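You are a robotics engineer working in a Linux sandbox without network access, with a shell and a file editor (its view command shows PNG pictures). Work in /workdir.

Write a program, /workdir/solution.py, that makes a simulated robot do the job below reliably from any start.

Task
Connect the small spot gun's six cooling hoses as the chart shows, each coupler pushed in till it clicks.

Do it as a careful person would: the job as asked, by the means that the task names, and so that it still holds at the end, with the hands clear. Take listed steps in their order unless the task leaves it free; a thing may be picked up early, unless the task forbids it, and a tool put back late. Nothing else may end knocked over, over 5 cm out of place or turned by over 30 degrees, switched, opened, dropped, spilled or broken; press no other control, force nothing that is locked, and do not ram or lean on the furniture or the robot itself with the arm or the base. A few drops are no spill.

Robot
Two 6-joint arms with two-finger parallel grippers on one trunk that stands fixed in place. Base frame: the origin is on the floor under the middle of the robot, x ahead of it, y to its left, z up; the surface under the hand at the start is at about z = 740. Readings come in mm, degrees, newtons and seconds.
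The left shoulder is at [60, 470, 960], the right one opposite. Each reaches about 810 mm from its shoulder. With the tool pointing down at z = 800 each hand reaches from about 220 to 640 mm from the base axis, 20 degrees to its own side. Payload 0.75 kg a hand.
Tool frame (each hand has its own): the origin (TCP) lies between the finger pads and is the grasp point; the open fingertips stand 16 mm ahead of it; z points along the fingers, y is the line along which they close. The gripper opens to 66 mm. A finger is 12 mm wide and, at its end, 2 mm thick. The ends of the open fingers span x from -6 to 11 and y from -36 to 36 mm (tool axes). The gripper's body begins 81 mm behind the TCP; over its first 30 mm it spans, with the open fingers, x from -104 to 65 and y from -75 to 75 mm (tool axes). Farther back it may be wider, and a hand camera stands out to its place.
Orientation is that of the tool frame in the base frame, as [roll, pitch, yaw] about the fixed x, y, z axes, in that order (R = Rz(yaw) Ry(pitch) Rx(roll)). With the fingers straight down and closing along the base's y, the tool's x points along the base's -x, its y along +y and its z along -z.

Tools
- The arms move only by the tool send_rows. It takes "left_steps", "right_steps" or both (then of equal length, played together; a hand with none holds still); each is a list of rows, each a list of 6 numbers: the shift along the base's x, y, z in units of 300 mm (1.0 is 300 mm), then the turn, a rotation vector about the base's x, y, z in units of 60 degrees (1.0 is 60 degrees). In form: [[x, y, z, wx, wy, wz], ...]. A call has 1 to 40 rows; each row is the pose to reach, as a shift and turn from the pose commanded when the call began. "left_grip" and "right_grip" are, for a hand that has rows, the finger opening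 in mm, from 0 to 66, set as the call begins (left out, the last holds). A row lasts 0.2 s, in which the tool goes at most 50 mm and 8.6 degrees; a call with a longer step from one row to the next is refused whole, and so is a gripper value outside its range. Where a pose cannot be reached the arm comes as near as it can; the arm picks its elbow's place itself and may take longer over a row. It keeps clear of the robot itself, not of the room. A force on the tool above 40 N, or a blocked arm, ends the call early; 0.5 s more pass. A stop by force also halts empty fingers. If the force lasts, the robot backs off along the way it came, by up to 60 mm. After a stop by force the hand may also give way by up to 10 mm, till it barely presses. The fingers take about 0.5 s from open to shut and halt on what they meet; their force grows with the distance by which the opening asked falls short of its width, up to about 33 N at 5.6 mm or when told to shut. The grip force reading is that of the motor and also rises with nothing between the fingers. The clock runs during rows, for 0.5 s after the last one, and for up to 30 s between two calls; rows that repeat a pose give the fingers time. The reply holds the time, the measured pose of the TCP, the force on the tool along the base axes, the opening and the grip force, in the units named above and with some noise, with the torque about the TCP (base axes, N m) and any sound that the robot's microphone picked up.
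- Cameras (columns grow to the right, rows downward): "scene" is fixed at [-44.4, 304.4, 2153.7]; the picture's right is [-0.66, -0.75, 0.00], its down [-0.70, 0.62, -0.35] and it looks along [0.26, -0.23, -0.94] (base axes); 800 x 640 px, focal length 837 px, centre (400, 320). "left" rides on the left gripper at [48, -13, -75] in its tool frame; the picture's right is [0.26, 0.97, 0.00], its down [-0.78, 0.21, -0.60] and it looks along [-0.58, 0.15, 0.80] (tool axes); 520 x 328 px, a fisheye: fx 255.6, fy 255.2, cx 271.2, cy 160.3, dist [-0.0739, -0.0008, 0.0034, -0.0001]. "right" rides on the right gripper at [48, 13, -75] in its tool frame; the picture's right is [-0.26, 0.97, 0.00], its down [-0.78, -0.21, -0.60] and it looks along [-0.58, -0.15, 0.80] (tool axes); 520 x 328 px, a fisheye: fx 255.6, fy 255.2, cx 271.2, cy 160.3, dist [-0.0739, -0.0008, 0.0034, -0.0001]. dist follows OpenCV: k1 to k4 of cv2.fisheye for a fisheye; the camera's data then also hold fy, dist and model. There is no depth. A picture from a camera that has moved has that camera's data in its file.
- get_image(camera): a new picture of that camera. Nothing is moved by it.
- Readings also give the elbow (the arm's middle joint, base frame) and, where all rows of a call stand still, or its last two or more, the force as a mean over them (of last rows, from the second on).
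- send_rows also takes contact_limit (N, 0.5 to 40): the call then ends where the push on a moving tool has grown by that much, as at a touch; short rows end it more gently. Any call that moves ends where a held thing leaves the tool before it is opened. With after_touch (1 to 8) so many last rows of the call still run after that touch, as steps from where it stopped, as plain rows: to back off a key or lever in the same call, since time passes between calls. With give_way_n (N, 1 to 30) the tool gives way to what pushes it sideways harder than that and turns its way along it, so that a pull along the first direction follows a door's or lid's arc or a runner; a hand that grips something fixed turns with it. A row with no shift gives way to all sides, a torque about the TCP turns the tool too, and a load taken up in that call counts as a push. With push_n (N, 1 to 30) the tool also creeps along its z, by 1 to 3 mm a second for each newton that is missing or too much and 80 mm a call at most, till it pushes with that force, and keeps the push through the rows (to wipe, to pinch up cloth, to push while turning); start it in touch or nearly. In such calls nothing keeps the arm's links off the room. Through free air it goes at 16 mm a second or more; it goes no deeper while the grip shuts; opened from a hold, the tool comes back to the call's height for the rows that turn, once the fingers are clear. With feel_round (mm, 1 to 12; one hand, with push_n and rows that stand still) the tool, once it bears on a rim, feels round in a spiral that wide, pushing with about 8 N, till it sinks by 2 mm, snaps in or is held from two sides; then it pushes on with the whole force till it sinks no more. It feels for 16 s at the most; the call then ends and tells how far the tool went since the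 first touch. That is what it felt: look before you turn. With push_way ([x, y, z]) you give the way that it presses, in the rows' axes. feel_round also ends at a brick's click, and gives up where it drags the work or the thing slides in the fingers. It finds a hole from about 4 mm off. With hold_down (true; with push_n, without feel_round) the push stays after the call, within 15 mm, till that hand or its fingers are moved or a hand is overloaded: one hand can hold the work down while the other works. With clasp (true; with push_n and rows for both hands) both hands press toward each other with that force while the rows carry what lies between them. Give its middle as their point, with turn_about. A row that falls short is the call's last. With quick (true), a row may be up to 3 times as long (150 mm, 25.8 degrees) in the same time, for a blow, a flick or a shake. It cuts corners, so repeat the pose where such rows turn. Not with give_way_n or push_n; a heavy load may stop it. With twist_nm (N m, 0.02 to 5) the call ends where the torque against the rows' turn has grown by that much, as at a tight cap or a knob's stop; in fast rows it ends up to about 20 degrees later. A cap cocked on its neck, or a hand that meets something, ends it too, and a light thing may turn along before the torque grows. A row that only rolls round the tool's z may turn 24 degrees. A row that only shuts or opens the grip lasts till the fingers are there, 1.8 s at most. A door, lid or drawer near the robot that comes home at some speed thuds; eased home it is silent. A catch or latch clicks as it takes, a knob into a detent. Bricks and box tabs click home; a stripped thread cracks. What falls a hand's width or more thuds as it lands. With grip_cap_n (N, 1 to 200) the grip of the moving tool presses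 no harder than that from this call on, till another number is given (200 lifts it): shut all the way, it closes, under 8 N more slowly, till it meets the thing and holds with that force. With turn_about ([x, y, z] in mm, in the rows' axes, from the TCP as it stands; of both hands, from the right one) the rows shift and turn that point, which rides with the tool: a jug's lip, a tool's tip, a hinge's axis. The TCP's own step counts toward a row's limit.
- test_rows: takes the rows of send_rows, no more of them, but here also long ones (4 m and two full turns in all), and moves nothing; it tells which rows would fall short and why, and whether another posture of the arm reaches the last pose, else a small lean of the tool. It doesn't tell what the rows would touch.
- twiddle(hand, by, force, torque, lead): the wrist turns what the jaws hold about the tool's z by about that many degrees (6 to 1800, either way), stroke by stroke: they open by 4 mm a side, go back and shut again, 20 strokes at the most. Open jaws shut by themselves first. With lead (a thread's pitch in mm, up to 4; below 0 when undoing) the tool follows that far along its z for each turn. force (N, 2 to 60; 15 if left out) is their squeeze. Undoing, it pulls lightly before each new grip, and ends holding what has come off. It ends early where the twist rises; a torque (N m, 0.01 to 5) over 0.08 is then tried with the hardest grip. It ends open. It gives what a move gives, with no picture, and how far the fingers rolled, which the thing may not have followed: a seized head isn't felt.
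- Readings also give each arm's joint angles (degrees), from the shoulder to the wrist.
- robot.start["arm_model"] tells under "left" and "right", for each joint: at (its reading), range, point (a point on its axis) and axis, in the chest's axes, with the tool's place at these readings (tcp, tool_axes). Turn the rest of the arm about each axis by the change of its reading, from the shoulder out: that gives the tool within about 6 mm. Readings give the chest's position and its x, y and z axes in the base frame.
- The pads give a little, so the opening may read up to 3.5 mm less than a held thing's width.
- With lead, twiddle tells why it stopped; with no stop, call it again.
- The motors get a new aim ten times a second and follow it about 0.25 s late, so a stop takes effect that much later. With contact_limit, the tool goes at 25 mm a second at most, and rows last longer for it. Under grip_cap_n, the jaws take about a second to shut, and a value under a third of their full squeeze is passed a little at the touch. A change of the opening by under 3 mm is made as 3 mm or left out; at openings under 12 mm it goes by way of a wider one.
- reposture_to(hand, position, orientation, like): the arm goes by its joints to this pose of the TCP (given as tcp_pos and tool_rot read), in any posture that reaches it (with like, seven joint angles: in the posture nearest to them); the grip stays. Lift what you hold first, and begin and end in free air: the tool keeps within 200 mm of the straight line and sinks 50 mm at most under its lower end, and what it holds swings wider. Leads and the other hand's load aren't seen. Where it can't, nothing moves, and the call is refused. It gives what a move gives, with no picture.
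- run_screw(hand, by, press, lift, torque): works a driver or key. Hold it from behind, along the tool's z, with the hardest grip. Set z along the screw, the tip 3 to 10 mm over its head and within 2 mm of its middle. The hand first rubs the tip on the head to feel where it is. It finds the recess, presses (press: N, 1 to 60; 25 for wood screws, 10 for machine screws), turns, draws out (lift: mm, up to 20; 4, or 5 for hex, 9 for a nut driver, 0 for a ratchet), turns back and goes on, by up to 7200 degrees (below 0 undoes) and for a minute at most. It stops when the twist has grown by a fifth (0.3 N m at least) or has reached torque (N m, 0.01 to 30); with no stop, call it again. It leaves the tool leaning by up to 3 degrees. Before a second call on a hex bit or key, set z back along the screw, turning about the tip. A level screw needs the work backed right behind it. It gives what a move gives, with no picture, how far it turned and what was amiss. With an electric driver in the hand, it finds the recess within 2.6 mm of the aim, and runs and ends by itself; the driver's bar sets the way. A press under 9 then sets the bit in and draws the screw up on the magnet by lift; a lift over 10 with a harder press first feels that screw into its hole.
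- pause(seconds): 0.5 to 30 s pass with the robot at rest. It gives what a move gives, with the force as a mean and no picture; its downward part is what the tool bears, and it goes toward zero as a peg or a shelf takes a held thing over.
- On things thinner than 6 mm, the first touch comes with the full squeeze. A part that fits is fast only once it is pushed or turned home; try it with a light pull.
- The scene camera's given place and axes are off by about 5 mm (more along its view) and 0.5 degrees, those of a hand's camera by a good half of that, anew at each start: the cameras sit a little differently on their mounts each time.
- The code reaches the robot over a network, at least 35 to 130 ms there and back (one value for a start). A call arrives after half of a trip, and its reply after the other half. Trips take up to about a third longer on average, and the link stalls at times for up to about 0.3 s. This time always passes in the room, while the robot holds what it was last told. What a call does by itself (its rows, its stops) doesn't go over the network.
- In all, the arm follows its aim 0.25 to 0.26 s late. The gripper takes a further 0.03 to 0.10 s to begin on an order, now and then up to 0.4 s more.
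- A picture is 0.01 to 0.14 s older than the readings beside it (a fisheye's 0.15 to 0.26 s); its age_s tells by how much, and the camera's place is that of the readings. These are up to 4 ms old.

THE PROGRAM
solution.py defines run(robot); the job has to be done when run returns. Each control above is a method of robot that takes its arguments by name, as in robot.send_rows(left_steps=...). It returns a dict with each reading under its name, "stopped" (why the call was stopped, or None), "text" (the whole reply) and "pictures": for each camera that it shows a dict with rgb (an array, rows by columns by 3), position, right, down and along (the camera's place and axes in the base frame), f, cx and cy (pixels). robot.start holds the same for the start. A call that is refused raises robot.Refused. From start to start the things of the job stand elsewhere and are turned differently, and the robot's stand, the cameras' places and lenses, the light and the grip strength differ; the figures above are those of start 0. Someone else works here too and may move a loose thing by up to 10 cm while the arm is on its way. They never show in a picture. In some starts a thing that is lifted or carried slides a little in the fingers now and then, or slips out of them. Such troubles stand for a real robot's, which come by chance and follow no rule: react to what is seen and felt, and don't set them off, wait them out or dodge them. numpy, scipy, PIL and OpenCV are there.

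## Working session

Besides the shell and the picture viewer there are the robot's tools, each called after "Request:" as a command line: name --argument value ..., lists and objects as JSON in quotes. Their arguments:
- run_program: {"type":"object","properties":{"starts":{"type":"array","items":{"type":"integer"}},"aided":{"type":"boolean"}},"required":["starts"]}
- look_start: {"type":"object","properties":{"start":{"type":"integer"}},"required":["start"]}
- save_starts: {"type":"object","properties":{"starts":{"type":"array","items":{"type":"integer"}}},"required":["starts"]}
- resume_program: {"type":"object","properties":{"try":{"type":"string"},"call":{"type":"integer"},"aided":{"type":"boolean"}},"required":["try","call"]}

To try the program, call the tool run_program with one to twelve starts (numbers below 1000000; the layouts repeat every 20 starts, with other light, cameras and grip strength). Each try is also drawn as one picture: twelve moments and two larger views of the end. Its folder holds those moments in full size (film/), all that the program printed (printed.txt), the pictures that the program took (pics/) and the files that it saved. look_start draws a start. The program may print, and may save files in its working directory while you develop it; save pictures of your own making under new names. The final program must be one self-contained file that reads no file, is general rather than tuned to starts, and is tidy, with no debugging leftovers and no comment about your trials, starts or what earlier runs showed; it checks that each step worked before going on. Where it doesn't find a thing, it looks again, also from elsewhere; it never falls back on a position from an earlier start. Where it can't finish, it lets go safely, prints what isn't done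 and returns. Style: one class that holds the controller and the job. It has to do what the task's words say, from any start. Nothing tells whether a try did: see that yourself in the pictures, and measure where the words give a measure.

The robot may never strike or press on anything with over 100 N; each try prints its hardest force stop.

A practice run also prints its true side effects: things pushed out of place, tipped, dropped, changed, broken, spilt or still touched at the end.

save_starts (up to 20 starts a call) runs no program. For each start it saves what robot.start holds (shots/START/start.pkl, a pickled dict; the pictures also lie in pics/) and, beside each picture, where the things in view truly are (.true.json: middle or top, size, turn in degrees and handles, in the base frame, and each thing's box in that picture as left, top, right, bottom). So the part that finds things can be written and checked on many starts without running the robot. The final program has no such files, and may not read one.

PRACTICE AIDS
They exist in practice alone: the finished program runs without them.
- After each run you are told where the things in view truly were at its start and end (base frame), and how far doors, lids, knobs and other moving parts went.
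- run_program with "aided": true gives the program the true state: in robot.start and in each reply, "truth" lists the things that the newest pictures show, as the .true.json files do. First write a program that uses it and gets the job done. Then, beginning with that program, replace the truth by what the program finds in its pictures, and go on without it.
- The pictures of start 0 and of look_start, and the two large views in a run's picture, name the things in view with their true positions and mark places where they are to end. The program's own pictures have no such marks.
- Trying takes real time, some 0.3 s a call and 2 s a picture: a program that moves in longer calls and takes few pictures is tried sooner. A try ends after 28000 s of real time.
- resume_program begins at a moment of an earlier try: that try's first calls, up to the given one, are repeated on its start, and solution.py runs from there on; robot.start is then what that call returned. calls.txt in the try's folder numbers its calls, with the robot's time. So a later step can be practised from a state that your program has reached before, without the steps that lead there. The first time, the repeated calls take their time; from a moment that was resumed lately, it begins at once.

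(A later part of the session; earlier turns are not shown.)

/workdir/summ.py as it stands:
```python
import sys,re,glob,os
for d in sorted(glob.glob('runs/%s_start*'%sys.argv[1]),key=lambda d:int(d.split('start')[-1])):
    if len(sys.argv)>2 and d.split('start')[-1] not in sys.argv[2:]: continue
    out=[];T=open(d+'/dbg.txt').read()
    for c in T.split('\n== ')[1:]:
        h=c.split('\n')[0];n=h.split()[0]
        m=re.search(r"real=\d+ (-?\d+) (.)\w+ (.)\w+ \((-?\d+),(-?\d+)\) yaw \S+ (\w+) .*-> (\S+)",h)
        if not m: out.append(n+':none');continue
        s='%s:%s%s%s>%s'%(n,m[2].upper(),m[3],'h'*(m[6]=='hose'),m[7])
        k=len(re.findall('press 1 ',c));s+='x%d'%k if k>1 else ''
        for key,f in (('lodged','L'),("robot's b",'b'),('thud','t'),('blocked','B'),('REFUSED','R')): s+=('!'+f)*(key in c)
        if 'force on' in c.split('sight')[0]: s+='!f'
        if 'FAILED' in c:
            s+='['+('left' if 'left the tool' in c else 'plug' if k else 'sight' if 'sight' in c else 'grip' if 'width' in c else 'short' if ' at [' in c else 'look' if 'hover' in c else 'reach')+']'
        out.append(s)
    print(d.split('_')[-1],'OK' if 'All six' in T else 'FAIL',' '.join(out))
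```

Request:
run_program --starts '[242,244,245,246,247,248,249,250,251,254,256,259]'

```text
start 242: the program ran to its end; ended at 1092 s after 693 calls; force stops 22, the hardest at 40 N; side effects: none; picture: runs/061_start242/film.png
truly, at the start (base frame, mm): blue cooling hose middle [262.0, -101.0, 745.0]; blue hose coupler middle [249.0, 149.0, 748.0], turned 3.0 degrees; blue hose coupler middle [275.0, -351.0, 748.0], turned 3.0 degrees; blue cooling hose middle [305.0, 81.0, 745.0]; blue hose coupler middle [336.0, 329.0, 748.0], turned -7.0 degrees; blue hose coupler middle [278.0, -167.0, 748.0], turned -7.0 degrees; blue cooling hose middle [312.0, -88.0, 747.0]; blue hose coupler middle [275.0, 159.0, 749.0], turned -74.0 degrees; blue hose coupler middle [328.0, -337.0, 748.0], turned 5.0 degrees; red cooling hose middle [384.0, 109.0, 745.0]; red hose coupler middle [446.0, 351.0, 748.0], turned -17.0 degrees; red hose coupler middle [335.0, -136.0, 748.0], turned -12.0 degrees; red cooling hose middle [470.0, -122.0, 745.0]; red hose coupler middle [467.0, 128.0, 748.0], turned 1.0 degrees; red hose coupler middle [474.0, -372.0, 748.0], turned 1.0 degrees; red cooling hose middle [427.0, -91.0, 745.0]
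truly, at the end (base frame, mm): blue cooling hose middle [350.0, -100.0, 775.0]; blue hose coupler middle [472.0, 4.0, 802.0], turned -88.0 degrees; blue hose coupler middle [472.0, -205.0, 802.0], turned -91.0 degrees; blue cooling hose middle [347.0, 127.0, 778.0]; blue hose coupler middle [472.0, 206.0, 802.0], turned 87.0 degrees; blue hose coupler middle [471.0, 40.0, 802.0], turned -87.0 degrees; blue cooling hose middle [363.0, -181.0, 788.0]; blue hose coupler middle [472.0, -32.0, 802.0], turned -89.0 degrees; blue hose coupler middle [472.0, -335.0, 803.0], turned -87.0 degrees; red cooling hose middle [353.0, 51.0, 776.0]; red hose coupler middle [472.0, 170.0, 802.0], turned -89.0 degrees; red hose coupler middle [472.0, -68.0, 802.0], turned -91.0 degrees; red cooling hose middle [354.0, -255.0, 773.0]; red hose coupler middle [471.0, -140.0, 802.0], turned 89.0 degrees; red hose coupler middle [472.0, -371.0, 802.0], turned 92.0 degrees; red cooling hose middle [347.0, -170.0, 772.0]
All six hoses are connected.

start 244: the program ran to its end; ended at 1007 s after 618 calls; force stops 21, the hardest at 40 N; side effects: none; picture: runs/061_start244/film.png
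truly, at the start (base frame, mm): blue cooling hose middle [238.0, -33.0, 745.0]; blue hose coupler middle [213.0, 216.0, 748.0], turned 6.0 degrees; blue hose coupler middle [263.0, -282.0, 748.0], turned 6.0 degrees; blue cooling hose middle [255.0, 111.0, 745.0]; blue hose coupler middle [232.0, 360.0, 748.0], turned 5.0 degrees; blue hose coupler middle [277.0, -139.0, 748.0], turned 5.0 degrees; blue cooling hose middle [351.0, -161.0, 745.0]; blue hose coupler middle [302.0, 84.0, 748.0], turned 8.0 degrees; blue hose coupler middle [404.0, -405.0, 748.0], turned 7.0 degrees; red cooling hose middle [372.0, -71.0, 747.0]; red hose coupler middle [431.0, 171.0, 748.0], turned -11.0 degrees; red hose coupler middle [301.0, -310.0, 749.0], turned 168.0 degrees; red cooling hose middle [352.0, 31.0, 748.0]; red hose coupler middle [314.0, 278.0, 748.0], turned 7.0 degrees; red hose coupler middle [400.0, -214.0, 749.0], turned -75.0 degrees; red cooling hose middle [464.0, 138.0, 745.0]
truly, at the end (base frame, mm): blue cooling hose middle [363.0, -132.0, 786.0]; blue hose coupler middle [472.0, 18.0, 802.0], turned -89.0 degrees; blue hose coupler middle [472.0, -285.0, 802.0], turned -91.0 degrees; blue cooling hose middle [347.0, 175.0, 776.0]; blue hose coupler middle [472.0, 256.0, 802.0], turned -88.0 degrees; blue hose coupler middle [472.0, 90.0, 802.0], turned -90.0 degrees; blue cooling hose middle [351.0, -53.0, 771.0]; blue hose coupler middle [472.0, 54.0, 802.0], turned -88.0 degrees; blue hose coupler middle [471.0, -155.0, 802.0], turned -91.0 degrees; red cooling hose middle [346.0, -123.0, 774.0]; red hose coupler middle [471.0, -54.0, 802.0], turned -91.0 degrees; red hose coupler middle [472.0, -191.0, 802.0], turned -90.0 degrees; red cooling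 hose middle [351.0, -202.0, 784.0]; red hose coupler middle [472.0, -90.0, 802.0], turned -90.0 degrees; red hose coupler middle [472.0, -321.0, 802.0], turned -90.0 degrees; red cooling hose middle [354.0, 99.0, 775.0]
All six hoses are connected.

start 245: the program ran to its end; ended at 939 s after 540 calls; force stops 15, the hardest at 40 N; side effects: none; picture: runs/061_start245/film.png
truly, at the start (base frame, mm): blue cooling hose middle [310.0, -26.0, 749.0]; blue hose coupler middle [389.0, 205.0, 749.0], turned 154.0 degrees; blue hose coupler middle [296.0, -273.0, 748.0], turned 0.0 degrees; blue cooling hose middle [297.0, 171.0, 745.0]; blue hose coupler middle [272.0, 420.0, 748.0], turned 1.0 degrees; blue hose coupler middle [323.0, -77.0, 748.0], turned 3.0 degrees; blue cooling hose middle [351.0, -13.0, 745.0]; blue hose coupler middle [357.0, 237.0, 748.0], turned 6.0 degrees; blue hose coupler middle [347.0, -263.0, 748.0], turned 1.0 degrees; red cooling hose middle [406.0, 184.0, 745.0]; red hose coupler middle [420.0, 434.0, 748.0], turned -2.0 degrees; red hose coupler middle [392.0, -65.0, 748.0], turned -3.0 degrees; red cooling hose middle [471.0, -109.0, 745.0]; red hose coupler middle [486.0, 140.0, 748.0], turned 15.0 degrees; red hose coupler middle [427.0, -355.0, 748.0], turned -12.0 degrees; red cooling hose middle [436.0, -113.0, 747.0]
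truly, at the end (base frame, mm): blue cooling hose middle [400.0, -6.0, 779.0]; blue hose coupler middle [522.0, 104.0, 802.0], turned 90.0 degrees; blue hose coupler middle [522.0, -105.0, 802.0], turned 91.0 degrees; blue cooling hose middle [396.0, 223.0, 778.0]; blue hose coupler middle [521.0, 306.0, 802.0], turned 21.0 degrees; blue hose coupler middle [522.0, 140.0, 802.0], turned -90.0 degrees; blue cooling hose middle [415.0, -85.0, 778.0]; blue hose coupler middle [522.0, 68.0, 802.0], turned -89.0 degrees; blue hose coupler middle [522.0, -235.0, 802.0], turned 100.0 degrees; red cooling hose middle [403.0, 150.0, 779.0]; red hose coupler middle [522.0, 270.0, 802.0], turned -58.0 degrees; red hose coupler middle [522.0, 32.0, 802.0], turned 93.0 degrees; red cooling hose middle [404.0, -157.0, 771.0]; red hose coupler middle [521.0, -40.0, 802.0], turned -89.0 degrees; red hose coupler middle [522.0, -271.0, 802.0], turned -162.0 degrees; red cooling hose middle [396.0, -69.0, 775.0]
All six hoses are connected.

start 246: the program ran to its end; ended at 915 s after 579 calls; force stops 27, the hardest at 40 N; side effects: none; picture: runs/061_start246/film.png
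truly, at the start (base frame, mm): blue cooling hose middle [224.0, -25.0, 745.0]; blue hose coupler middle [207.0, 224.0, 748.0], turned 12.0 degrees; blue hose coupler middle [219.0, -274.0, 748.0], turned -1.0 degrees; blue cooling hose middle [254.0, 108.0, 745.0]; blue hose coupler middle [246.0, 358.0, 748.0], turned 7.0 degrees; blue hose coupler middle [255.0, -142.0, 748.0], turned 2.0 degrees; blue cooling hose middle [386.0, -68.0, 745.0]; blue hose coupler middle [455.0, 172.0, 748.0], turned -12.0 degrees; blue hose coupler middle [321.0, -309.0, 748.0], turned -10.0 degrees; red cooling hose middle [312.0, 45.0, 745.0]; red hose coupler middle [292.0, 294.0, 748.0], turned 4.0 degrees; red hose coupler middle [331.0, -204.0, 748.0], turned -179.0 degrees; red cooling hose middle [365.0, -61.0, 748.0]; red hose coupler middle [314.0, 183.0, 748.0], turned 21.0 degrees; red hose coupler middle [389.0, -309.0, 748.0], turned 2.0 degrees; red cooling hose middle [416.0, -24.0, 748.0]
truly, at the end (base frame, mm): blue cooling hose middle [363.0, -134.0, 784.0]; blue hose coupler middle [472.0, 18.0, 802.0], turned -89.0 degrees; blue hose coupler middle [472.0, -285.0, 802.0], turned -94.0 degrees; blue cooling hose middle [350.0, -51.0, 776.0]; blue hose coupler middle [472.0, 54.0, 802.0], turned -90.0 degrees; blue hose coupler middle [472.0, -155.0, 802.0], turned -93.0 degrees; blue cooling hose middle [349.0, 171.0, 772.0]; blue hose coupler middle [472.0, 256.0, 802.0], turned 87.0 degrees; blue hose coupler middle [472.0, 90.0, 802.0], turned 94.0 degrees; red cooling hose middle [354.0, 103.0, 776.0]; red hose coupler middle [472.0, 220.0, 802.0], turned -79.0 degrees; red hose coupler middle [472.0, -18.0, 802.0], turned -90.0 degrees; red cooling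 hose middle [344.0, -127.0, 785.0]; red hose coupler middle [472.0, -54.0, 802.0], turned -92.0 degrees; red hose coupler middle [472.0, -191.0, 802.0], turned 95.0 degrees; red cooling hose middle [355.0, -204.0, 771.0]
All six hoses are connected.

start 247: the program ran to its end; ended at 961 s after 603 calls; force stops 19, the hardest at 40 N; side effects: none; picture: runs/061_start247/film.png
truly, at the start (base frame, mm): blue cooling hose middle [244.0, -104.0, 745.0]; blue hose coupler middle [244.0, 146.0, 748.0], turned 0.0 degrees; blue hose coupler middle [245.0, -354.0, 748.0], turned 0.0 degrees; blue cooling hose middle [272.0, 108.0, 745.0]; blue hose coupler middle [277.0, 358.0, 748.0], turned -1.0 degrees; blue hose coupler middle [268.0, -142.0, 748.0], turned -1.0 degrees; blue cooling hose middle [301.0, -150.0, 745.0]; blue hose coupler middle [311.0, 100.0, 748.0], turned -1.0 degrees; blue hose coupler middle [292.0, -400.0, 748.0], turned -1.0 degrees; red cooling hose middle [468.0, 13.0, 745.0]; red hose coupler middle [475.0, 263.0, 748.0], turned 0.0 degrees; red hose coupler middle [458.0, -237.0, 748.0], turned -2.0 degrees; red cooling hose middle [505.0, -129.0, 747.0]; red hose coupler middle [487.0, 120.0, 748.0], turned 5.0 degrees; red hose coupler middle [522.0, -378.0, 749.0], turned -84.0 degrees; red cooling hose middle [371.0, 99.0, 745.0]
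truly, at the end (base frame, mm): blue cooling hose middle [349.0, -49.0, 779.0]; blue hose coupler middle [472.0, 54.0, 802.0], turned -86.0 degrees; blue hose coupler middle [471.0, -155.0, 802.0], turned -91.0 degrees; blue cooling hose middle [348.0, 173.0, 773.0]; blue hose coupler middle [472.0, 256.0, 802.0], turned -77.0 degrees; blue hose coupler middle [472.0, 90.0, 802.0], turned -89.0 degrees; blue cooling hose middle [364.0, -134.0, 778.0]; blue hose coupler middle [471.0, 18.0, 802.0], turned -89.0 degrees; blue hose coupler middle [472.0, -285.0, 802.0], turned 148.0 degrees; red cooling hose middle [347.0, -143.0, 776.0]; red hose coupler middle [472.0, -54.0, 802.0], turned 51.0 degrees; red hose coupler middle [471.0, -191.0, 802.0], turned 92.0 degrees; red cooling hose middle [355.0, -205.0, 771.0]; red hose coupler middle [472.0, -90.0, 802.0], turned -76.0 degrees; red hose coupler middle [472.0, -321.0, 802.0], turned -144.0 degrees; red cooling hose middle [352.0, 102.0, 780.0]
All six hoses are connected.

start 248: the program ran to its end; ended at 1019 s after 566 calls; force stops 19, the hardest at 40 N; side effects: none; picture: runs/061_start248/film.png
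truly, at the start (base frame, mm): blue cooling hose middle [280.0, -22.0, 745.0]; blue hose coupler middle [278.0, 228.0, 748.0], turned 0.0 degrees; blue hose coupler middle [281.0, -272.0, 748.0], turned 0.0 degrees; blue cooling hose middle [321.0, 151.0, 745.0]; blue hose coupler middle [311.0, 400.0, 748.0], turned 2.0 degrees; blue hose coupler middle [331.0, -99.0, 748.0], turned 2.0 degrees; blue cooling hose middle [466.0, -14.0, 749.0]; blue hose coupler middle [491.0, 234.0, 750.0], turned 173.0 degrees; blue hose coupler middle [451.0, -263.0, 748.0], turned -3.0 degrees; red cooling hose middle [427.0, 209.0, 748.0]; red hose coupler middle [390.0, 455.0, 748.0], turned -1.0 degrees; red hose coupler middle [488.0, -33.0, 749.0], turned -163.0 degrees; red cooling hose middle [478.0, 129.0, 747.0]; red hose coupler middle [521.0, 375.0, 748.0], turned -4.0 degrees; red hose coupler middle [423.0, -114.0, 748.0], turned -9.0 degrees; red cooling hose middle [495.0, 150.0, 745.0]
truly, at the end (base frame, mm): blue cooling hose middle [412.0, -33.0, 786.0]; blue hose coupler middle [522.0, 118.0, 802.0], turned -84.0 degrees; blue hose coupler middle [522.0, -185.0, 802.0], turned -93.0 degrees; blue cooling hose middle [398.0, 271.0, 772.0]; blue hose coupler middle [521.0, 356.0, 802.0], turned -89.0 degrees; blue hose coupler middle [522.0, 190.0, 802.0], turned 151.0 degrees; blue cooling hose middle [400.0, 48.0, 778.0]; blue hose coupler middle [522.0, 154.0, 802.0], turned 90.0 degrees; blue hose coupler middle [521.0, -55.0, 802.0], turned 89.0 degrees; red cooling hose middle [400.0, -105.0, 786.0]; red hose coupler middle [522.0, 9.0, 802.0], turned -90.0 degrees; red hose coupler middle [522.0, -221.0, 802.0], turned -87.0 degrees; red cooling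 hose middle [409.0, 188.0, 773.0]; red hose coupler middle [522.0, 320.0, 802.0], turned 91.0 degrees; red hose coupler middle [522.0, 82.0, 802.0], turned 91.0 degrees; red cooling hose middle [403.0, 5.0, 772.0]
All six hoses are connected.

start 249: the program ran to its end; ended at 859 s after 523 calls; force stops 20, the hardest at 40 N; side effects: none; picture: runs/061_start249/film.png
truly, at the start (base frame, mm): blue cooling hose middle [251.0, -143.0, 745.0]; blue hose coupler middle [217.0, 105.0, 748.0], turned 8.0 degrees; blue hose coupler middle [286.0, -390.0, 748.0], turned 8.0 degrees; blue cooling hose middle [253.0, 56.0, 745.0]; blue hose coupler middle [234.0, 306.0, 748.0], turned 4.0 degrees; blue hose coupler middle [271.0, -193.0, 748.0], turned 4.0 degrees; blue cooling hose middle [454.0, -168.0, 751.0]; blue hose coupler middle [468.0, 78.0, 748.0], turned -4.0 degrees; blue hose coupler middle [394.0, -408.0, 748.0], turned 144.0 degrees; red cooling hose middle [300.0, 68.0, 745.0]; red hose coupler middle [272.0, 317.0, 748.0], turned 7.0 degrees; red hose coupler middle [328.0, -180.0, 748.0], turned 7.0 degrees; red cooling hose middle [411.0, -145.0, 748.0]; red hose coupler middle [365.0, 100.0, 748.0], turned 14.0 degrees; red hose coupler middle [460.0, -390.0, 749.0], turned -75.0 degrees; red cooling hose middle [441.0, 103.0, 745.0]
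truly, at the end (base frame, mm): blue cooling hose middle [362.0, -133.0, 787.0]; blue hose coupler middle [472.0, 18.0, 802.0], turned -85.0 degrees; blue hose coupler middle [472.0, -285.0, 802.0], turned -89.0 degrees; blue cooling hose middle [348.0, 173.0, 773.0]; blue hose coupler middle [472.0, 256.0, 802.0], turned -88.0 degrees; blue hose coupler middle [471.0, 90.0, 802.0], turned -89.0 degrees; blue cooling hose middle [352.0, -50.0, 774.0]; blue hose coupler middle [472.0, 54.0, 802.0], turned 90.0 degrees; blue hose coupler middle [472.0, -155.0, 802.0], turned 90.0 degrees; red cooling hose middle [346.0, -122.0, 772.0]; red hose coupler middle [472.0, -54.0, 802.0], turned -89.0 degrees; red hose coupler middle [472.0, -191.0, 802.0], turned 104.0 degrees; red cooling hose middle [352.0, -205.0, 780.0]; red hose coupler middle [471.0, -90.0, 802.0], turned 90.0 degrees; red hose coupler middle [471.0, -321.0, 802.0], turned 89.0 degrees; red cooling hose middle [355.0, 100.0, 771.0]
All six hoses are connected.

start 250: the program ran to its end; ended at 1168 s after 732 calls; force stops 20, the hardest at 40 N; side effects: none; picture: runs/061_start250/film.png
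truly, at the start (base frame, mm): blue cooling hose middle [250.0, -7.0, 745.0]; blue hose coupler middle [246.0, 243.0, 748.0], turned 1.0 degrees; blue hose coupler middle [254.0, -257.0, 748.0], turned 1.0 degrees; blue cooling hose middle [281.0, 139.0, 745.0]; blue hose coupler middle [305.0, 388.0, 748.0], turned -8.0 degrees; blue hose coupler middle [266.0, -110.0, 748.0], turned -6.0 degrees; blue cooling hose middle [403.0, -49.0, 751.0]; blue hose coupler middle [478.0, 186.0, 749.0], turned 160.0 degrees; blue hose coupler middle [393.0, -294.0, 748.0], turned 8.0 degrees; red cooling hose middle [370.0, 208.0, 745.0]; red hose coupler middle [366.0, 458.0, 748.0], turned -1.0 degrees; red hose coupler middle [405.0, -38.0, 748.0], turned 18.0 degrees; red cooling hose middle [477.0, -25.0, 745.0]; red hose coupler middle [453.0, 224.0, 748.0], turned 17.0 degrees; red hose coupler middle [500.0, -274.0, 748.0], turned 10.0 degrees; red cooling hose middle [435.0, 210.0, 745.0]
truly, at the end (base frame, mm): blue cooling hose middle [373.0, -7.0, 800.0]; blue hose coupler middle [470.0, 118.0, 802.0], turned -86.0 degrees; blue hose coupler middle [472.0, -186.0, 802.0], turned -91.0 degrees; blue cooling hose middle [348.0, 271.0, 772.0]; blue hose coupler middle [472.0, 356.0, 802.0], turned -77.0 degrees; blue hose coupler middle [471.0, 190.0, 802.0], turned -91.0 degrees; blue cooling hose middle [348.0, 43.0, 789.0]; blue hose coupler middle [472.0, 153.0, 802.0], turned -90.0 degrees; blue hose coupler middle [471.0, -55.0, 802.0], turned 89.0 degrees; red cooling hose middle [360.0, 184.0, 772.0]; red hose coupler middle [471.0, 320.0, 802.0], turned 90.0 degrees; red hose coupler middle [472.0, 81.0, 802.0], turned 91.0 degrees; red cooling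 hose middle [354.0, -105.0, 771.0]; red hose coupler middle [472.0, 10.0, 802.0], turned -65.0 degrees; red hose coupler middle [472.0, -221.0, 802.0], turned -94.0 degrees; red cooling hose middle [351.0, 1.0, 776.0]
All six hoses are connected.

start 251: the program ran to its end; ended at 993 s after 605 calls; force stops 25, the hardest at 40 N; side effects: none; picture: runs/061_start251/film.png
truly, at the start (base frame, mm): blue cooling hose middle [286.0, -90.0, 745.0]; blue hose coupler middle [276.0, 159.0, 748.0], turned 2.0 degrees; blue hose coupler middle [295.0, -340.0, 748.0], turned 2.0 degrees; blue cooling hose middle [309.0, -3.0, 745.0]; blue hose coupler middle [307.0, 247.0, 748.0], turned 1.0 degrees; blue hose coupler middle [311.0, -253.0, 748.0], turned 1.0 degrees; blue cooling hose middle [360.0, -56.0, 745.0]; blue hose coupler middle [358.0, 194.0, 748.0], turned 0.0 degrees; blue hose coupler middle [361.0, -306.0, 748.0], turned 0.0 degrees; red cooling hose middle [397.0, 20.0, 745.0]; red hose coupler middle [418.0, 269.0, 748.0], turned -4.0 degrees; red hose coupler middle [376.0, -229.0, 748.0], turned -4.0 degrees; red cooling hose middle [480.0, -134.0, 745.0]; red hose coupler middle [525.0, 111.0, 748.0], turned -12.0 degrees; red hose coupler middle [418.0, -376.0, 748.0], turned -16.0 degrees; red cooling hose middle [488.0, -43.0, 748.0]
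truly, at the end (base frame, mm): blue cooling hose middle [417.0, -75.0, 792.0]; blue hose coupler middle [521.0, 4.0, 802.0], turned 87.0 degrees; blue hose coupler middle [521.0, -205.0, 802.0], turned 178.0 degrees; blue cooling hose middle [412.0, -186.0, 790.0]; blue hose coupler middle [522.0, -32.0, 802.0], turned -88.0 degrees; blue hose coupler middle [522.0, -335.0, 802.0], turned -138.0 degrees; blue cooling hose middle [398.0, 123.0, 772.0]; blue hose coupler middle [521.0, 206.0, 802.0], turned -79.0 degrees; blue hose coupler middle [521.0, 40.0, 802.0], turned -90.0 degrees; red cooling hose middle [407.0, 31.0, 784.0]; red hose coupler middle [522.0, 170.0, 802.0], turned 90.0 degrees; red hose coupler middle [522.0, -68.0, 802.0], turned 90.0 degrees; red cooling hose middle [404.0, -256.0, 771.0]; red hose coupler middle [521.0, -140.0, 802.0], turned -89.0 degrees; red hose coupler middle [522.0, -371.0, 802.0], turned -96.0 degrees; red cooling hose middle [401.0, -140.0, 785.0]
All six hoses are connected.

start 254: the program ran to its end; ended at 853 s after 554 calls; force stops 26, the hardest at 40 N; side effects: none; picture: runs/061_start254/film.png
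truly, at the start (base frame, mm): blue cooling hose middle [261.0, -72.0, 746.0]; blue hose coupler middle [217.0, 171.0, 749.0], turned -71.0 degrees; blue hose coupler middle [246.0, -319.0, 748.0], turned -12.0 degrees; blue cooling hose middle [219.0, 23.0, 745.0]; blue hose coupler middle [236.0, 272.0, 748.0], turned -3.0 degrees; blue hose coupler middle [210.0, -225.0, 748.0], turned -1.0 degrees; blue cooling hose middle [302.0, -53.0, 745.0]; blue hose coupler middle [293.0, 197.0, 748.0], turned 9.0 degrees; blue hose coupler middle [302.0, -303.0, 748.0], turned 3.0 degrees; red cooling hose middle [426.0, 120.0, 745.0]; red hose coupler middle [422.0, 370.0, 748.0], turned 4.0 degrees; red hose coupler middle [430.0, -130.0, 748.0], turned 1.0 degrees; red cooling hose middle [369.0, -5.0, 745.0]; red hose coupler middle [377.0, 245.0, 748.0], turned 6.0 degrees; red hose coupler middle [361.0, -255.0, 748.0], turned -1.0 degrees; red cooling hose middle [418.0, 34.0, 749.0]
truly, at the end (base frame, mm): blue cooling hose middle [348.0, -50.0, 782.0]; blue hose coupler middle [472.0, 54.0, 802.0], turned -89.0 degrees; blue hose coupler middle [472.0, -155.0, 802.0], turned -90.0 degrees; blue cooling hose middle [348.0, 173.0, 774.0]; blue hose coupler middle [472.0, 256.0, 802.0], turned -89.0 degrees; blue hose coupler middle [472.0, 90.0, 802.0], turned -89.0 degrees; blue cooling hose middle [364.0, -132.0, 779.0]; blue hose coupler middle [472.0, 18.0, 802.0], turned -82.0 degrees; blue hose coupler middle [472.0, -285.0, 802.0], turned -90.0 degrees; red cooling hose middle [355.0, -206.0, 771.0]; red hose coupler middle [472.0, -90.0, 802.0], turned -46.0 degrees; red hose coupler middle [472.0, -321.0, 802.0], turned 92.0 degrees; red cooling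 hose middle [345.0, -124.0, 778.0]; red hose coupler middle [472.0, -54.0, 802.0], turned -91.0 degrees; red hose coupler middle [472.0, -191.0, 802.0], turned -91.0 degrees; red cooling hose middle [355.0, 99.0, 771.0]
All six hoses are connected.

start 256: the program ran to its end; ended at 910 s after 589 calls; force stops 22, the hardest at 40 N; side effects: none; picture: runs/061_start256/film.png
truly, at the start (base frame, mm): blue cooling hose middle [255.0, -139.0, 745.0]; blue hose coupler middle [277.0, 110.0, 748.0], turned -5.0 degrees; blue hose coupler middle [248.0, -389.0, 748.0], turned 3.0 degrees; blue cooling hose middle [237.0, -56.0, 746.0]; blue hose coupler middle [261.0, 192.0, 748.0], turned 176.0 degrees; blue hose coupler middle [222.0, -306.0, 749.0], turned -5.0 degrees; blue cooling hose middle [298.0, 6.0, 745.0]; blue hose coupler middle [304.0, 256.0, 748.0], turned -1.0 degrees; blue hose coupler middle [292.0, -244.0, 748.0], turned -1.0 degrees; red cooling hose middle [342.0, 73.0, 745.0]; red hose coupler middle [346.0, 323.0, 748.0], turned 0.0 degrees; red hose coupler middle [339.0, -177.0, 748.0], turned 0.0 degrees; red cooling hose middle [419.0, -99.0, 745.0]; red hose coupler middle [367.0, 145.0, 748.0], turned 15.0 degrees; red hose coupler middle [460.0, -346.0, 748.0], turned 8.0 degrees; red cooling hose middle [424.0, -43.0, 748.0]
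truly, at the end (base frame, mm): blue cooling hose middle [348.0, 172.0, 775.0]; blue hose coupler middle [472.0, 256.0, 802.0], turned 90.0 degrees; blue hose coupler middle [472.0, 89.0, 802.0], turned 90.0 degrees; blue cooling hose middle [363.0, -133.0, 783.0]; blue hose coupler middle [472.0, 18.0, 802.0], turned -89.0 degrees; blue hose coupler middle [472.0, -285.0, 802.0], turned -93.0 degrees; blue cooling hose middle [350.0, -51.0, 773.0]; blue hose coupler middle [472.0, 54.0, 802.0], turned -87.0 degrees; blue hose coupler middle [470.0, -155.0, 802.0], turned 128.0 degrees; red cooling hose middle [345.0, -123.0, 783.0]; red hose coupler middle [472.0, -54.0, 802.0], turned 89.0 degrees; red hose coupler middle [472.0, -191.0, 802.0], turned 89.0 degrees; red cooling hose middle [355.0, 101.0, 771.0]; red hose coupler middle [472.0, 220.0, 802.0], turned -1.0 degrees; red hose coupler middle [471.0, -18.0, 802.0], turned -93.0 degrees; red cooling hose middle [354.0, -205.0, 771.0]
All six hoses are connected.

start 259: the program ran to its end; ended at 957 s after 597 calls; force stops 24, the hardest at 40 N; side effects: none; picture: runs/061_start259/film.png
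truly, at the start (base frame, mm): blue cooling hose middle [269.0, 30.0, 745.0]; blue hose coupler middle [266.0, 280.0, 748.0], turned 1.0 degrees; blue hose coupler middle [272.0, -220.0, 748.0], turned 1.0 degrees; blue cooling hose middle [340.0, 97.0, 745.0]; blue hose coupler middle [354.0, 347.0, 748.0], turned 0.0 degrees; blue hose coupler middle [330.0, -152.0, 748.0], turned 0.0 degrees; blue cooling hose middle [387.0, -137.0, 748.0]; blue hose coupler middle [350.0, 110.0, 748.0], turned 3.0 degrees; blue hose coupler middle [435.0, -382.0, 748.0], turned 19.0 degrees; red cooling hose middle [386.0, 44.0, 745.0]; red hose coupler middle [391.0, 293.0, 748.0], turned -2.0 degrees; red hose coupler middle [378.0, -206.0, 748.0], turned 4.0 degrees; red cooling hose middle [438.0, 11.0, 745.0]; red hose coupler middle [431.0, 261.0, 748.0], turned 4.0 degrees; red hose coupler middle [445.0, -238.0, 748.0], turned 5.0 degrees; red cooling hose middle [477.0, 103.0, 745.0]
truly, at the end (base frame, mm): blue cooling hose middle [397.0, 223.0, 773.0]; blue hose coupler middle [522.0, 306.0, 802.0], turned 63.0 degrees; blue hose coupler middle [521.0, 140.0, 802.0], turned -88.0 degrees; blue cooling hose middle [399.0, 1.0, 781.0]; blue hose coupler middle [522.0, 104.0, 802.0], turned 82.0 degrees; blue hose coupler middle [522.0, -105.0, 802.0], turned -88.0 degrees; blue cooling hose middle [415.0, -84.0, 778.0]; blue hose coupler middle [522.0, 68.0, 802.0], turned -89.0 degrees; blue hose coupler middle [522.0, -235.0, 802.0], turned -90.0 degrees; red cooling hose middle [395.0, -74.0, 776.0]; red hose coupler middle [522.0, -4.0, 802.0], turned -89.0 degrees; red hose coupler middle [522.0, -141.0, 802.0], turned -94.0 degrees; red cooling hose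 middle [404.0, -153.0, 774.0]; red hose coupler middle [522.0, -40.0, 802.0], turned 89.0 degrees; red hose coupler middle [522.0, -271.0, 802.0], turned 110.0 degrees; red cooling hose middle [405.0, 152.0, 771.0]
All six hoses are connected.
```

```bash
cd /workdir && cp main.py main_061.py && python3 summ.py 061 | cut -c1-220; grep -h -A1 -E "refuge|room |anew|thin|carried" runs/061_*/dbg.txt | grep -E "refuge|room |anew|thin|carried" | head -100
```

```text
start242 OK 1:Rb>~ 2:Rr>~ 3:Rr>~ 4:Rr>~ 5:Rr>F 6:Rr>6!R!f 7:Rr>5 8:Rr>D 9:Lb>2 10:Rb>C 11:Lr>4x2 12:Lr>B 13:Rb>3!R[short] 14:Lb>1[look] 15:Lb>A 16:Lb>1[look] 17:Rb>1[look] 18:Lb>1!R[look] 19:Lbh>~ 20:Lb>1[plug] 21:Lb>1 2
start244 OK 1:Rr>~ 2:Lr>~ 3:Lr>~ 4:Rr>4 5:Lrh>~ 6:Lr>B 7:Lb>2 8:Rb>C 9:Rr>D 10:Lr>5 11:Lb>3 12:Rb>E 13:Lb>A 14:Lb>1!b!R[short] 15:Lb>1!R[grip] 16:Lbh>~ 17:Lb>1!b 18:Rr>F[look] 19:Rr>F[look] 20:Lr>6 21:Rr>F
start245 OK 1:Lb>~ 2:Lr>~ 3:Lr>~ 4:Rr>~ 5:Rr>F 6:Lr>6!t[grip] 7:Lr>6 8:Rr>D 9:Lr>5 10:Rb>E 11:Lb>3 12:Rb>C 13:Lb>2 14:Lr>B 15:Lr>4 16:Lb>1[grip] 17:Lb>A 18:Lb>1[look] 19:Lbh>~ 20:Lb>1
start246 OK 1:Rr>~ 2:Rr>~ 3:Lr>~ 4:Rr>~ 5:Lb>A 6:Lb>1 7:Rr>6 8:Rr>F 9:Lr>B 10:Rr>4x3!L!R!f 11:Rb>C 12:Lb>2 13:Rb>E 14:Rb>3 15:Rr>D 16:Rr>5[look] 17:Rrh>~ 18:Rr>5!b
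start247 OK 1:Rr>~ 2:Lr>~ 3:Rr>~ 4:Rr>~ 5:Rr>F 6:Rr>6 7:Rr>D 8:Lr>5 9:Rb>E 10:Lb>3 11:Lb>2 12:Rb>C 13:Rr>4!b[grip] 14:Lb>A 15:Lb>1!b!R[grip] 16:Lb>1!R!f 17:Lr>B 18:Rr>4x3
start248 OK 1:Lr>~ 2:Rb>~ 3:Lb>~ 4:Rr>~ 5:Rr>D 6:Lr>5 7:Lr>B 8:Lr>4[sight] 9:Lr>4 10:Rb>C 11:Lb>2 12:Lb>3 13:Rb>E 14:Lb>1 15:Rr>~ 16:Rr>~ 17:Lb>A 18:Rr>F 19:Lr>6[sight] 20:Lrh>~ 21:Rr>6
start249 OK 1:Rr>~ 2:Rr>~ 3:Lr>~ 4:Lb>~ 5:Rr>4 6:Lr>B 7:Lb>2 8:Rb>C 9:Rr>D 10:Lr>5 11:Rr>6 12:Rr>F 13:Rb>3 14:Rb>E 15:Lb>A 16:Lb>1[sight] 17:Lbh>~ 18:Lb>1
start250 OK 1:Lb>~!f[grip] 2:Lr>~ 3:Rb>~ 4:Lr>~ 5:Rb>~ 6:Lb>~ 7:Rr>~ 8:Lr>6 9:Rr>F 10:Lr>D 11:Lr>5 12:Lb>3x2!b 13:Rb>E 14:Lr>4[grip] 15:Lrh>~ 16:Lr>B 17:Lrh>~ 18:Lrh>~ 19:Lr>4 20:Lb>A 21:Lb>1!R 22:Rb>C 23:Lb>2
start251 OK 1:Lr>~!t[left] 2:Lr>~ 3:Rr>~ 4:Rr>~ 5:Rr>F 6:Rr>6!t!R[left] 7:Rrh>~ 8:Rr>6 9:Lb>A 10:Lbh>~ 11:Lb>1 12:Rr>5 13:Rr>D 14:Rb>2 15:Rb>C!t[left] 16:Rbh>~ 17:Rb>C 18:Rb>E 19:Rb>3 20:Rr>4[grip] 21:Rr>4 22:Lr>B
start254 OK 1:Rr>~ 2:Lr>~ 3:Rr>~ 4:Rr>F 5:Rr>6 6:Lr>B 7:Rr>4 8:Lb>3x2!L 9:Rb>E 10:Rr>D 11:Lr>5 12:Lb>2 13:Rb>C 14:Lb>A 15:Lb>1!b[short] 16:Lb>1!b
start256 OK 1:Lr>~ 2:Rr>~ 3:Rr>~ 4:Lr>~ 5:Lr>B 6:Rr>4 7:Rr>6!R 8:Rr>F 9:Rb>C 10:Lb>2 11:Rb>E 12:Lb>3!R[sight] 13:Rb>3!R 14:Rr>D 15:Lr>5 16:Lb>A 17:Lb>1
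start259 OK 1:Lb>~ 2:Rr>~ 3:Lr>~ 4:Lr>~ 5:Lr>B 6:Rr>4x2 7:Rb>E 8:Rbh>~ 9:Lb>3 10:Rr>F 11:Rr>6!R 12:Lb>~ 13:Lb>~ 14:Lb>A 15:Lb>1 16:Rr>D!R!f 17:Lr>5 18:Lb>2 19:Rb>C
   refuge [  0. -16.   0.] 158.0 162.0 3.0
   room -24 [172, 180] 3.1
   thin width 9.9
   carried 9.9
   anew [ 1.2 -2.5  1. ] [ 0.  -0.4 -2. ] 0.88
   refuge [  0. -20.   0.] 30.0 34.0 4.0
REFUSED row 1 steps farther than a row can; nothing moved
   room 27 [36, 11] 3.2
   room -24 [36, 11] 2.7
   thin width 9.9
   carried 9.9
   anew [-0.6  1.1  0.8] [ 0.  -1.3  2.3] 0.76
   refuge [16. 44.  0.] 24.0 32.0 17.0
   room -24 [13, 20] 3.3
   thin width 9.9
   carried 9.9
   anew [-6.9 -4.6  0.2] [ 0.  -0.7  0.3] 0.76
   refuge [ 0. 16.  0.] 30.0 37.0 4.0
REFUSED row 1 steps farther than a row can; nothing moved
   room 27 [27, 14] 4.5
REFUSED row 1 steps farther than a row can; nothing moved
   room -24 [27, 14] 4.2
   anew [-8.2 -2.1 -0.8] [-0.  -0.6  0.6] 0.13
REFUSED row 1 steps farther than a row can; nothing moved
   refuge [ 16. -48.   0.] 25.0 32.0 15.0
   room 27 [20, 15] 3.8
   thin width 7.7
   carried 7.7
   anew [-3.4  0.1  1.4] [-0.   3.2 -1.1] 0.82
   refuge [-16.  64.   0.] 21.0 30.0 28.0
   room 27 [7, 5] 20.3
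   room -24 [7, 5] 3.7
   anew [-2.1  1.8  0.9] [ 0.  -1.3  1.1] 0.46
REFUSED row 1 steps farther than a row can; nothing moved
   refuge [-16.  64.   0.] 21.0 30.0 30.0
REFUSED row 1 steps farther than a row can; nothing moved
   room 27 [6, 4] 3.2
   room -24 [6, 4] 5.7
   thin width 6.2
   carried 6.0
   anew [ 0.1 -4.   0. ] [-0.  -0.  -1.3] 0.01
   refuge [ 0. 32.  0.] 46.0 59.0 7.0
   room -24 [76, 84] 5.9
   thin width 6.5
   carried 6.5
   anew [4.  1.8 2.2] [-0.  -0.   1.1] 0.82
   refuge [  0. -44.   0.] 29.0 32.0 9.0
   room -24 [14, 14] 2.5
   thin width 10.0
   carried 10.0
   anew [ 0.4  4.3 -1. ] [ 0.  -0.8 -6.7] 0.81
   refuge [-16.  40.   0.] 20.0 32.0 25.0
REFUSED row 1 steps farther than a row can; nothing moved
   room -24 [10, 16] 9.3
   room 27 [10, 16] 5.4
   anew [-24.7   1.9   1.1] [ 0.  -1.6 -0.1] 0.75
   refuge [  0. -24.   0.] 67.0 76.0 5.0
   room -24 [81, 97] 3.5
   thin width 9.6
   carried 9.6
   anew [ 2.  -2.8  1.6] [ 0.  -1.5 -5. ] 0.84
   refuge [ 16. -16.   0.] 33.0 39.0 6.0
   room 27 [22, 6] 3.7
   thin width 7.4
   carried 7.4
   anew [-3.4 -9.1 -0.2] [ 0.  -1.  -8.6] 0.72
   refuge [  0. -16.   0.] 31.0 37.0 5.0
REFUSED row 1 steps farther than a row can; nothing moved
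   room -24 [10, 22] 9.7
   room 27 [10, 22] 3.5
   thin width 9.7
   carried 9.7
   anew [ -7.3 -12.3  -1.7] [-0.   1.  -8.5] 0.77
   refuge [-16. -16.   0.] 31.0 37.0 21.0
REFUSED row 1 steps farther than a row can; nothing moved
   room -24 [13, 16] 9.0
REFUSED row 1 steps farther than a row can; nothing moved
   !! 779.3 left ['stopped in row 4 (left hand): the held thing left the tool; the commanded pose is now']
   room 27 [13, 16] 17.7
   anew [1.9 1.8 0.2] [-0.   0.6 -0.7] 0.78
   refuge [-16. -16.   0.] 24.0 38.0 43.0
   room 27 [27, 12] 5.2
   room -24 [27, 12] 3.8
   thin width 6.1
   carried 6.1
   anew [ 2.3 -3.7 -1.5] [-0.   2.8 -8. ] 0.66
   refuge [ 0. 20.  0.] 92.0 103.0 4.0
   room -24 [96, 126] 5.3
   thin width 9.9
   carried 9.9
   anew [-1.3 -1.5  0.5] [ 0.  -0.4 -0.3] 0.79
   refuge [-16.  52.   0.] 14.0 26.0 38.0
   room 27 [15, 10] 2.2
   thin width 7.2
   carried 7.2
   anew [-20.5   3.8  -4.6] [ 0.  -0.7  6.6] 0.19
   refuge [16. 64.  0.] 28.0 32.0 13.0
   room -24 [5, 17] 2.1
   thin width 9.9
   carried 9.9
```

```bash
cd /workdir && grep -n -A22 "^def route" main.py; grep -c REFUSED runs/061_*/dbg.txt; grep -h -B4 -A3 REFUSED runs/061_*/dbg.txt | cut -c1-120 | head -120; grep -c REFUSED runs/051_*/dbg.txt
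```

```text
195:def route(shoulder, poses, stride=28):
196-    """Closely spaced tool poses on the straight lines from the first pose through the others."""
197-    legs = []
198-    for A, B in zip(poses, poses[1:]):
199-        spin = (tool_yaw(shoulder, B) - tool_yaw(shoulder, A)) * EZ
200-        rest, shift = rotvec(turn(-spin) @ B[:3, :3] @ A[:3, :3].T), (B - A)[:3, 3]
201-        count = int(max(norm(shift) / stride, (norm(spin) + norm(rest)) / 5)) + 1
202-        k = np.arange(1, count + 1)[:, None] / count
203-        legs.append(pose(A[:3, 3] + k * shift, turn(k * spin) @ turn(k * rest) @ A[:3, :3]))
204-    return np.concatenate(legs)
205-
206-
207-def strain(q):
208-    """Cost of an arm's posture: it grows near the joints' limits, and steeply beyond them."""
209-    beyond = np.maximum(JOINT_RANGE[0] - q, q - JOINT_RANGE[1])
210-    return .4 * excess(40, q[..., 2]) + .3 * excess(25, q[..., 4]) + 8 * excess(beyond, -1.5).sum(-1)
211-
212-
213-def holding(tilt, lean=0, flip=0, on_hose=False):
214-    """Pose of the tool in the frame of the thing that it holds, as deep as the table allows at that lean."""
215-    R, lean = turn(-tilt * EY) @ DOWN[:3, :3], np.radians(abs(lean))
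216-    depth = (4 - 5 * np.sin(lean) if on_hose else 7.3 - 9 * np.sin(lean)) / np.cos(lean)
217-    return level_pose((0, 0, 0), flip) @ pose([-4.5, 0, -depth] - R @ (FINGER_TIP * [1, 0, 1]), R)
runs/061_start242/dbg.txt:4
runs/061_start244/dbg.txt:2
runs/061_start245/dbg.txt:0
runs/061_start246/dbg.txt:1
runs/061_start247/dbg.txt:3
runs/061_start248/dbg.txt:0
runs/061_start249/dbg.txt:0
runs/061_start250/dbg.txt:1
runs/061_start251/dbg.txt:1
runs/061_start254/dbg.txt:0
runs/061_start256/dbg.txt:3
runs/061_start259/dbg.txt:3
   at [-5.5 -0.9 -7.6] [-10.4, -14.3, 10.7]
   at [-6.2 -1.  -6.7] [-10.6, -13.6, 13.4]
   at [-6.5 -1.5 -5.8] [2.9, 12.5, 18.7]
   refuge [  0. -20.   0.] 30.0 34.0 4.0
REFUSED row 1 steps farther than a row can; nothing moved
   !! 268.9 right ['stopped in row 3 (right hand): the force on the tool passed its limit at 40 N (the re']
   at [  2.1   0.5 -15. ] [-11.7, -19.9, 3.9]
   at [ 0.4 -0.2 -8.9] [-12.6, -20.1, 4.2]
--
   at [-4.5 -1.7 -4.5] [-4.2, -12.1, 13.6]
   at [-4.4 -1.8 -4.1] [-4.9, -16.3, 16.2]
   at [-4.9 -2.1 -3.7] [2.5, -0.8, 22.3]
   refuge [ 0. 16.  0.] 30.0 37.0 4.0
REFUSED row 1 steps farther than a row can; nothing moved
   at [ 3.9  9.8 -8.6] [-3.2, -8.9, 6.1]
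   at [-0.4  5.5 -5.9] [-5.4, -6.5, 16.8]
   at [-2.5  2.6 -4.8] [-10.4, -14.0, 17.4]
   at [-3.   1.2 -4.5] [-10.4, -13.8, 18.5]
   room 27 [27, 14] 4.5
REFUSED row 1 steps farther than a row can; nothing moved
   at [  9.2  -1.6 -11.3] [8.7, 11.9, -1.9]
   at [ 3.8  2.3 -8.3] [-3.3, -12.3, 11.1]
   at [-2.3  1.1 -5. ] [-5.6, -12.1, 12.4]
--
   !! 810.4 left ['joint 2 at its end (1 is at the shoulder); short by 5.0 mm and 3.0 degrees)']
  near: fit [-4.4 -9.4 -6. ] [ 1.7 27.9  3.1] 0.33
  FAILED
   !! 814.3 left [' can: row 4 (row 4: the arm is stretched; short by 12.0 mm and 0.0 degrees)']
REFUSED row 1 steps farther than a row can; nothing moved
   !! 820.4 left [' can: row 5 (row 5: the arm is stretched; short by 12.0 mm and 0.0 degrees)']
   !! 825.3 left [' can: row 5 (row 5: the arm is stretched; short by 10.0 mm and 0.0 degrees)']
  blue [-47, -45, -45, -10] [['2', 'C', 19], ['A', ((294, -147), 0.0), 17], [((274, 36), 0.81), ((290, -463), 0.85), 26]
--
   !! 699.7 left ['oint 2 at its end (1 is at the shoulder); short by 10.0 mm and 0.0 degrees)']
   at [ 10.3  -1.8 -14.5] [1.7, -10.0, 3.0]
  FAILED
   !! 703.4 left [' can: row 3 (row 3: the arm is stretched; short by 12.0 mm and 0.0 degrees)']
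REFUSED row 1 steps farther than a row can; nothing moved
  blue [-106, -98, 4, 11] [['3', 'E', 7], ['2', 'C', 13], ['A', ((283, -114), 0.63), 13]]
  red [-90, -58, -37, -24] [['4', 'B', 11], ['D', '5', 14], [((288, 319), 0.86), ((294, -174), 0.8), 24]]
    option -100 plug_ [ 283. -114.] 41 left blue (283,-114) yaw -100 end tilt 12 lean 10 -> 1 0
--
   at [-2.8  0.4 -4.9] [-6.4, 14.2, 12.2]
   at [-3.2  0.8 -4.3] [-7.7, 22.8, 15.5]
   at [-3.5  0.9 -3.8] [-4.6, 10.2, 17.5]
   refuge [-16.  64.   0.] 21.0 30.0 30.0
REFUSED row 1 steps farther than a row can; nothing moved
   at [ 5.8 -4.8 -6.1] [-6.9, 25.3, 3.7]
   at [ 2.8 -2.1 -5. ] [-9.7, 31.1, 3.9]
   at [ 0.3 -0.1 -3.8] [-9.2, 28.5, 3.4]
--
   at [ 0.2  0.6 -8.2] [7.8, 18.6, 11.9]
   at [ 0.1  0.6 -8. ] [4.6, 13.5, 16.5]
   at [ 0.   0.8 -7.7] [8.3, 22.4, 23.7]
   refuge [-16.  40.   0.] 20.0 32.0 25.0
REFUSED row 1 steps farther than a row can; nothing moved
   !! 454.8 right ['stopped in row 3 (right hand): the force on the tool passed its limit at 40 N (the re']
   at [  0.  -0. -13.] [-7.7, -18.0, 3.2]
   at [  1.    0.1 -10.9] [2.6, 6.9, 3.7]
--
   at [-5.1  1.7 -5.4] [2.8, 1.7, 13.5]
   at [-4.9  1.6 -5.4] [0.4, 6.8, 13.3]
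   at [-4.9  1.5 -5.5] [0.6, 4.1, 15.1]
   refuge [  0. -16.   0.] 31.0 37.0 5.0
REFUSED row 1 steps farther than a row can; nothing moved
   at [  5.6  -4.8 -10.1] [5.7, -21.2, 4.6]
   at [ 3.9 -2.2 -9.7] [-12.9, 19.7, 19.0]
   room -24 [10, 22] 9.7
--
   at [-3.9  1.  -6. ] [-4.5, 18.0, 13.8]
   at [-3.8  0.8 -5.9] [1.2, 8.0, 15.2]
   at [-3.8  0.7 -5.8] [-4.1, 18.8, 17.7]
   refuge [-16. -16.   0.] 31.0 37.0 21.0
REFUSED row 1 steps farther than a row can; nothing moved
   at [ 5.  -5.2 -9.3] [4.3, -21.6, 3.0]
   at [ 2.3 -1.4 -9. ] [-13.5, 19.9, 22.2]
   room -24 [13, 16] 9.0
REFUSED row 1 steps farther than a row can; nothing moved
   !! 777.5 left ['stopped in row 3 (left hand): the force on the tool passed its limit at 40 N (the rea']
   !! 779.3 left ['stopped in row 4 (left hand): the held thing left the tool; the commanded pose is now']
   at [ 14.1   0.8 -17.7] [-4.9, 9.0, 0.6]
--
   at [-4.   2.9 -6.3] [-0.1, 8.2, 11.0]
   at [-4.2  2.8 -5.7] [-3.1, 15.9, 15.5]
   at [-4.2  2.5 -5.6] [4.8, 3.4, 18.5]
   refuge [  0. -16.   0.] 27.0 37.0 3.0
REFUSED row 1 steps farther than a row can; nothing moved
   at [ 4.5 -7.4 -6.1] [-3.2, 12.5, 5.1]
   at [ 1.6 -4.4 -4.2] [-7.7, 19.3, 15.8]
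   at [-1.8  0.3 -3.4] [-4.5, 12.9, 14.6]
--
   at [-5.6 -1.6 -4.3] [-3.9, -5.3, 11.8]
   at [-5.  -1.8 -3.7] [4.0, 4.8, 15.6]
   at [-4.9 -1.4 -3.8] [3.5, 2.3, 13.6]
   refuge [  0. -16.   0.] 34.0 37.0 3.0
REFUSED row 1 steps farther than a row can; nothing moved
   at [  7.4   3.6 -12. ] [8.0, 15.0, 2.9]
   at [  4.8   2.3 -10.1] [-15.2, -15.2, 20.2]
   room -24 [17, 18] 10.1
--
   at [-4.1 -3.  -5.6] [-6.9, -17.9, 15.6]
   at [-3.8 -3.  -5.4] [4.1, 2.5, 17.2]
   at [-3.7 -3.  -4.8] [7.2, 4.1, 22.9]
   refuge [ 16. -48.   0.] 29.0 32.0 10.0
REFUSED row 1 steps farther than a row can; nothing moved
   at [ 5.   8.2 -8.1] [1.5, 13.2, 3.8]
   at [ 4.   5.  -7.6] [-12.9, -12.7, 19.2]
   room -24 [10, 12] 7.6
--
   at [-0.3  0.3 -7.2] [5.9, -9.7, 9.7]
   at [-0.1  0.1 -6.8] [9.4, -13.6, 16.8]
   at [-0.5  0.4 -6.4] [4.3, -5.3, 22.8]
   refuge [ 0. 16.  0.] 36.0 36.0 6.0
REFUSED row 1 steps farther than a row can; nothing moved
   at [-6.1 -2.3 -6. ] [-6.1, 9.9, 1.2]
   at [-0.2 -0.9 -4.3] [5.2, -9.7, 0.0]
   at [ 0.7 -0.2 -0.3] [6.8, -11.8, -3.6]
--
   at [-4.3 -1.3 -4.9] [10.1, 10.4, 12.3]
   at [-4.4 -1.  -4.8] [-2.0, -12.1, 13.8]
runs/051_start222/dbg.txt:1
runs/051_start224/dbg.txt:0
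runs/051_start225/dbg.txt:1
runs/051_start226/dbg.txt:0
runs/051_start227/dbg.txt:0
runs/051_start228/dbg.txt:1
runs/051_start229/dbg.txt:0
runs/051_start231/dbg.txt:0
runs/051_start232/dbg.txt:0
runs/051_start234/dbg.txt:0
runs/051_start236/dbg.txt:1
runs/051_start239/dbg.txt:1
```

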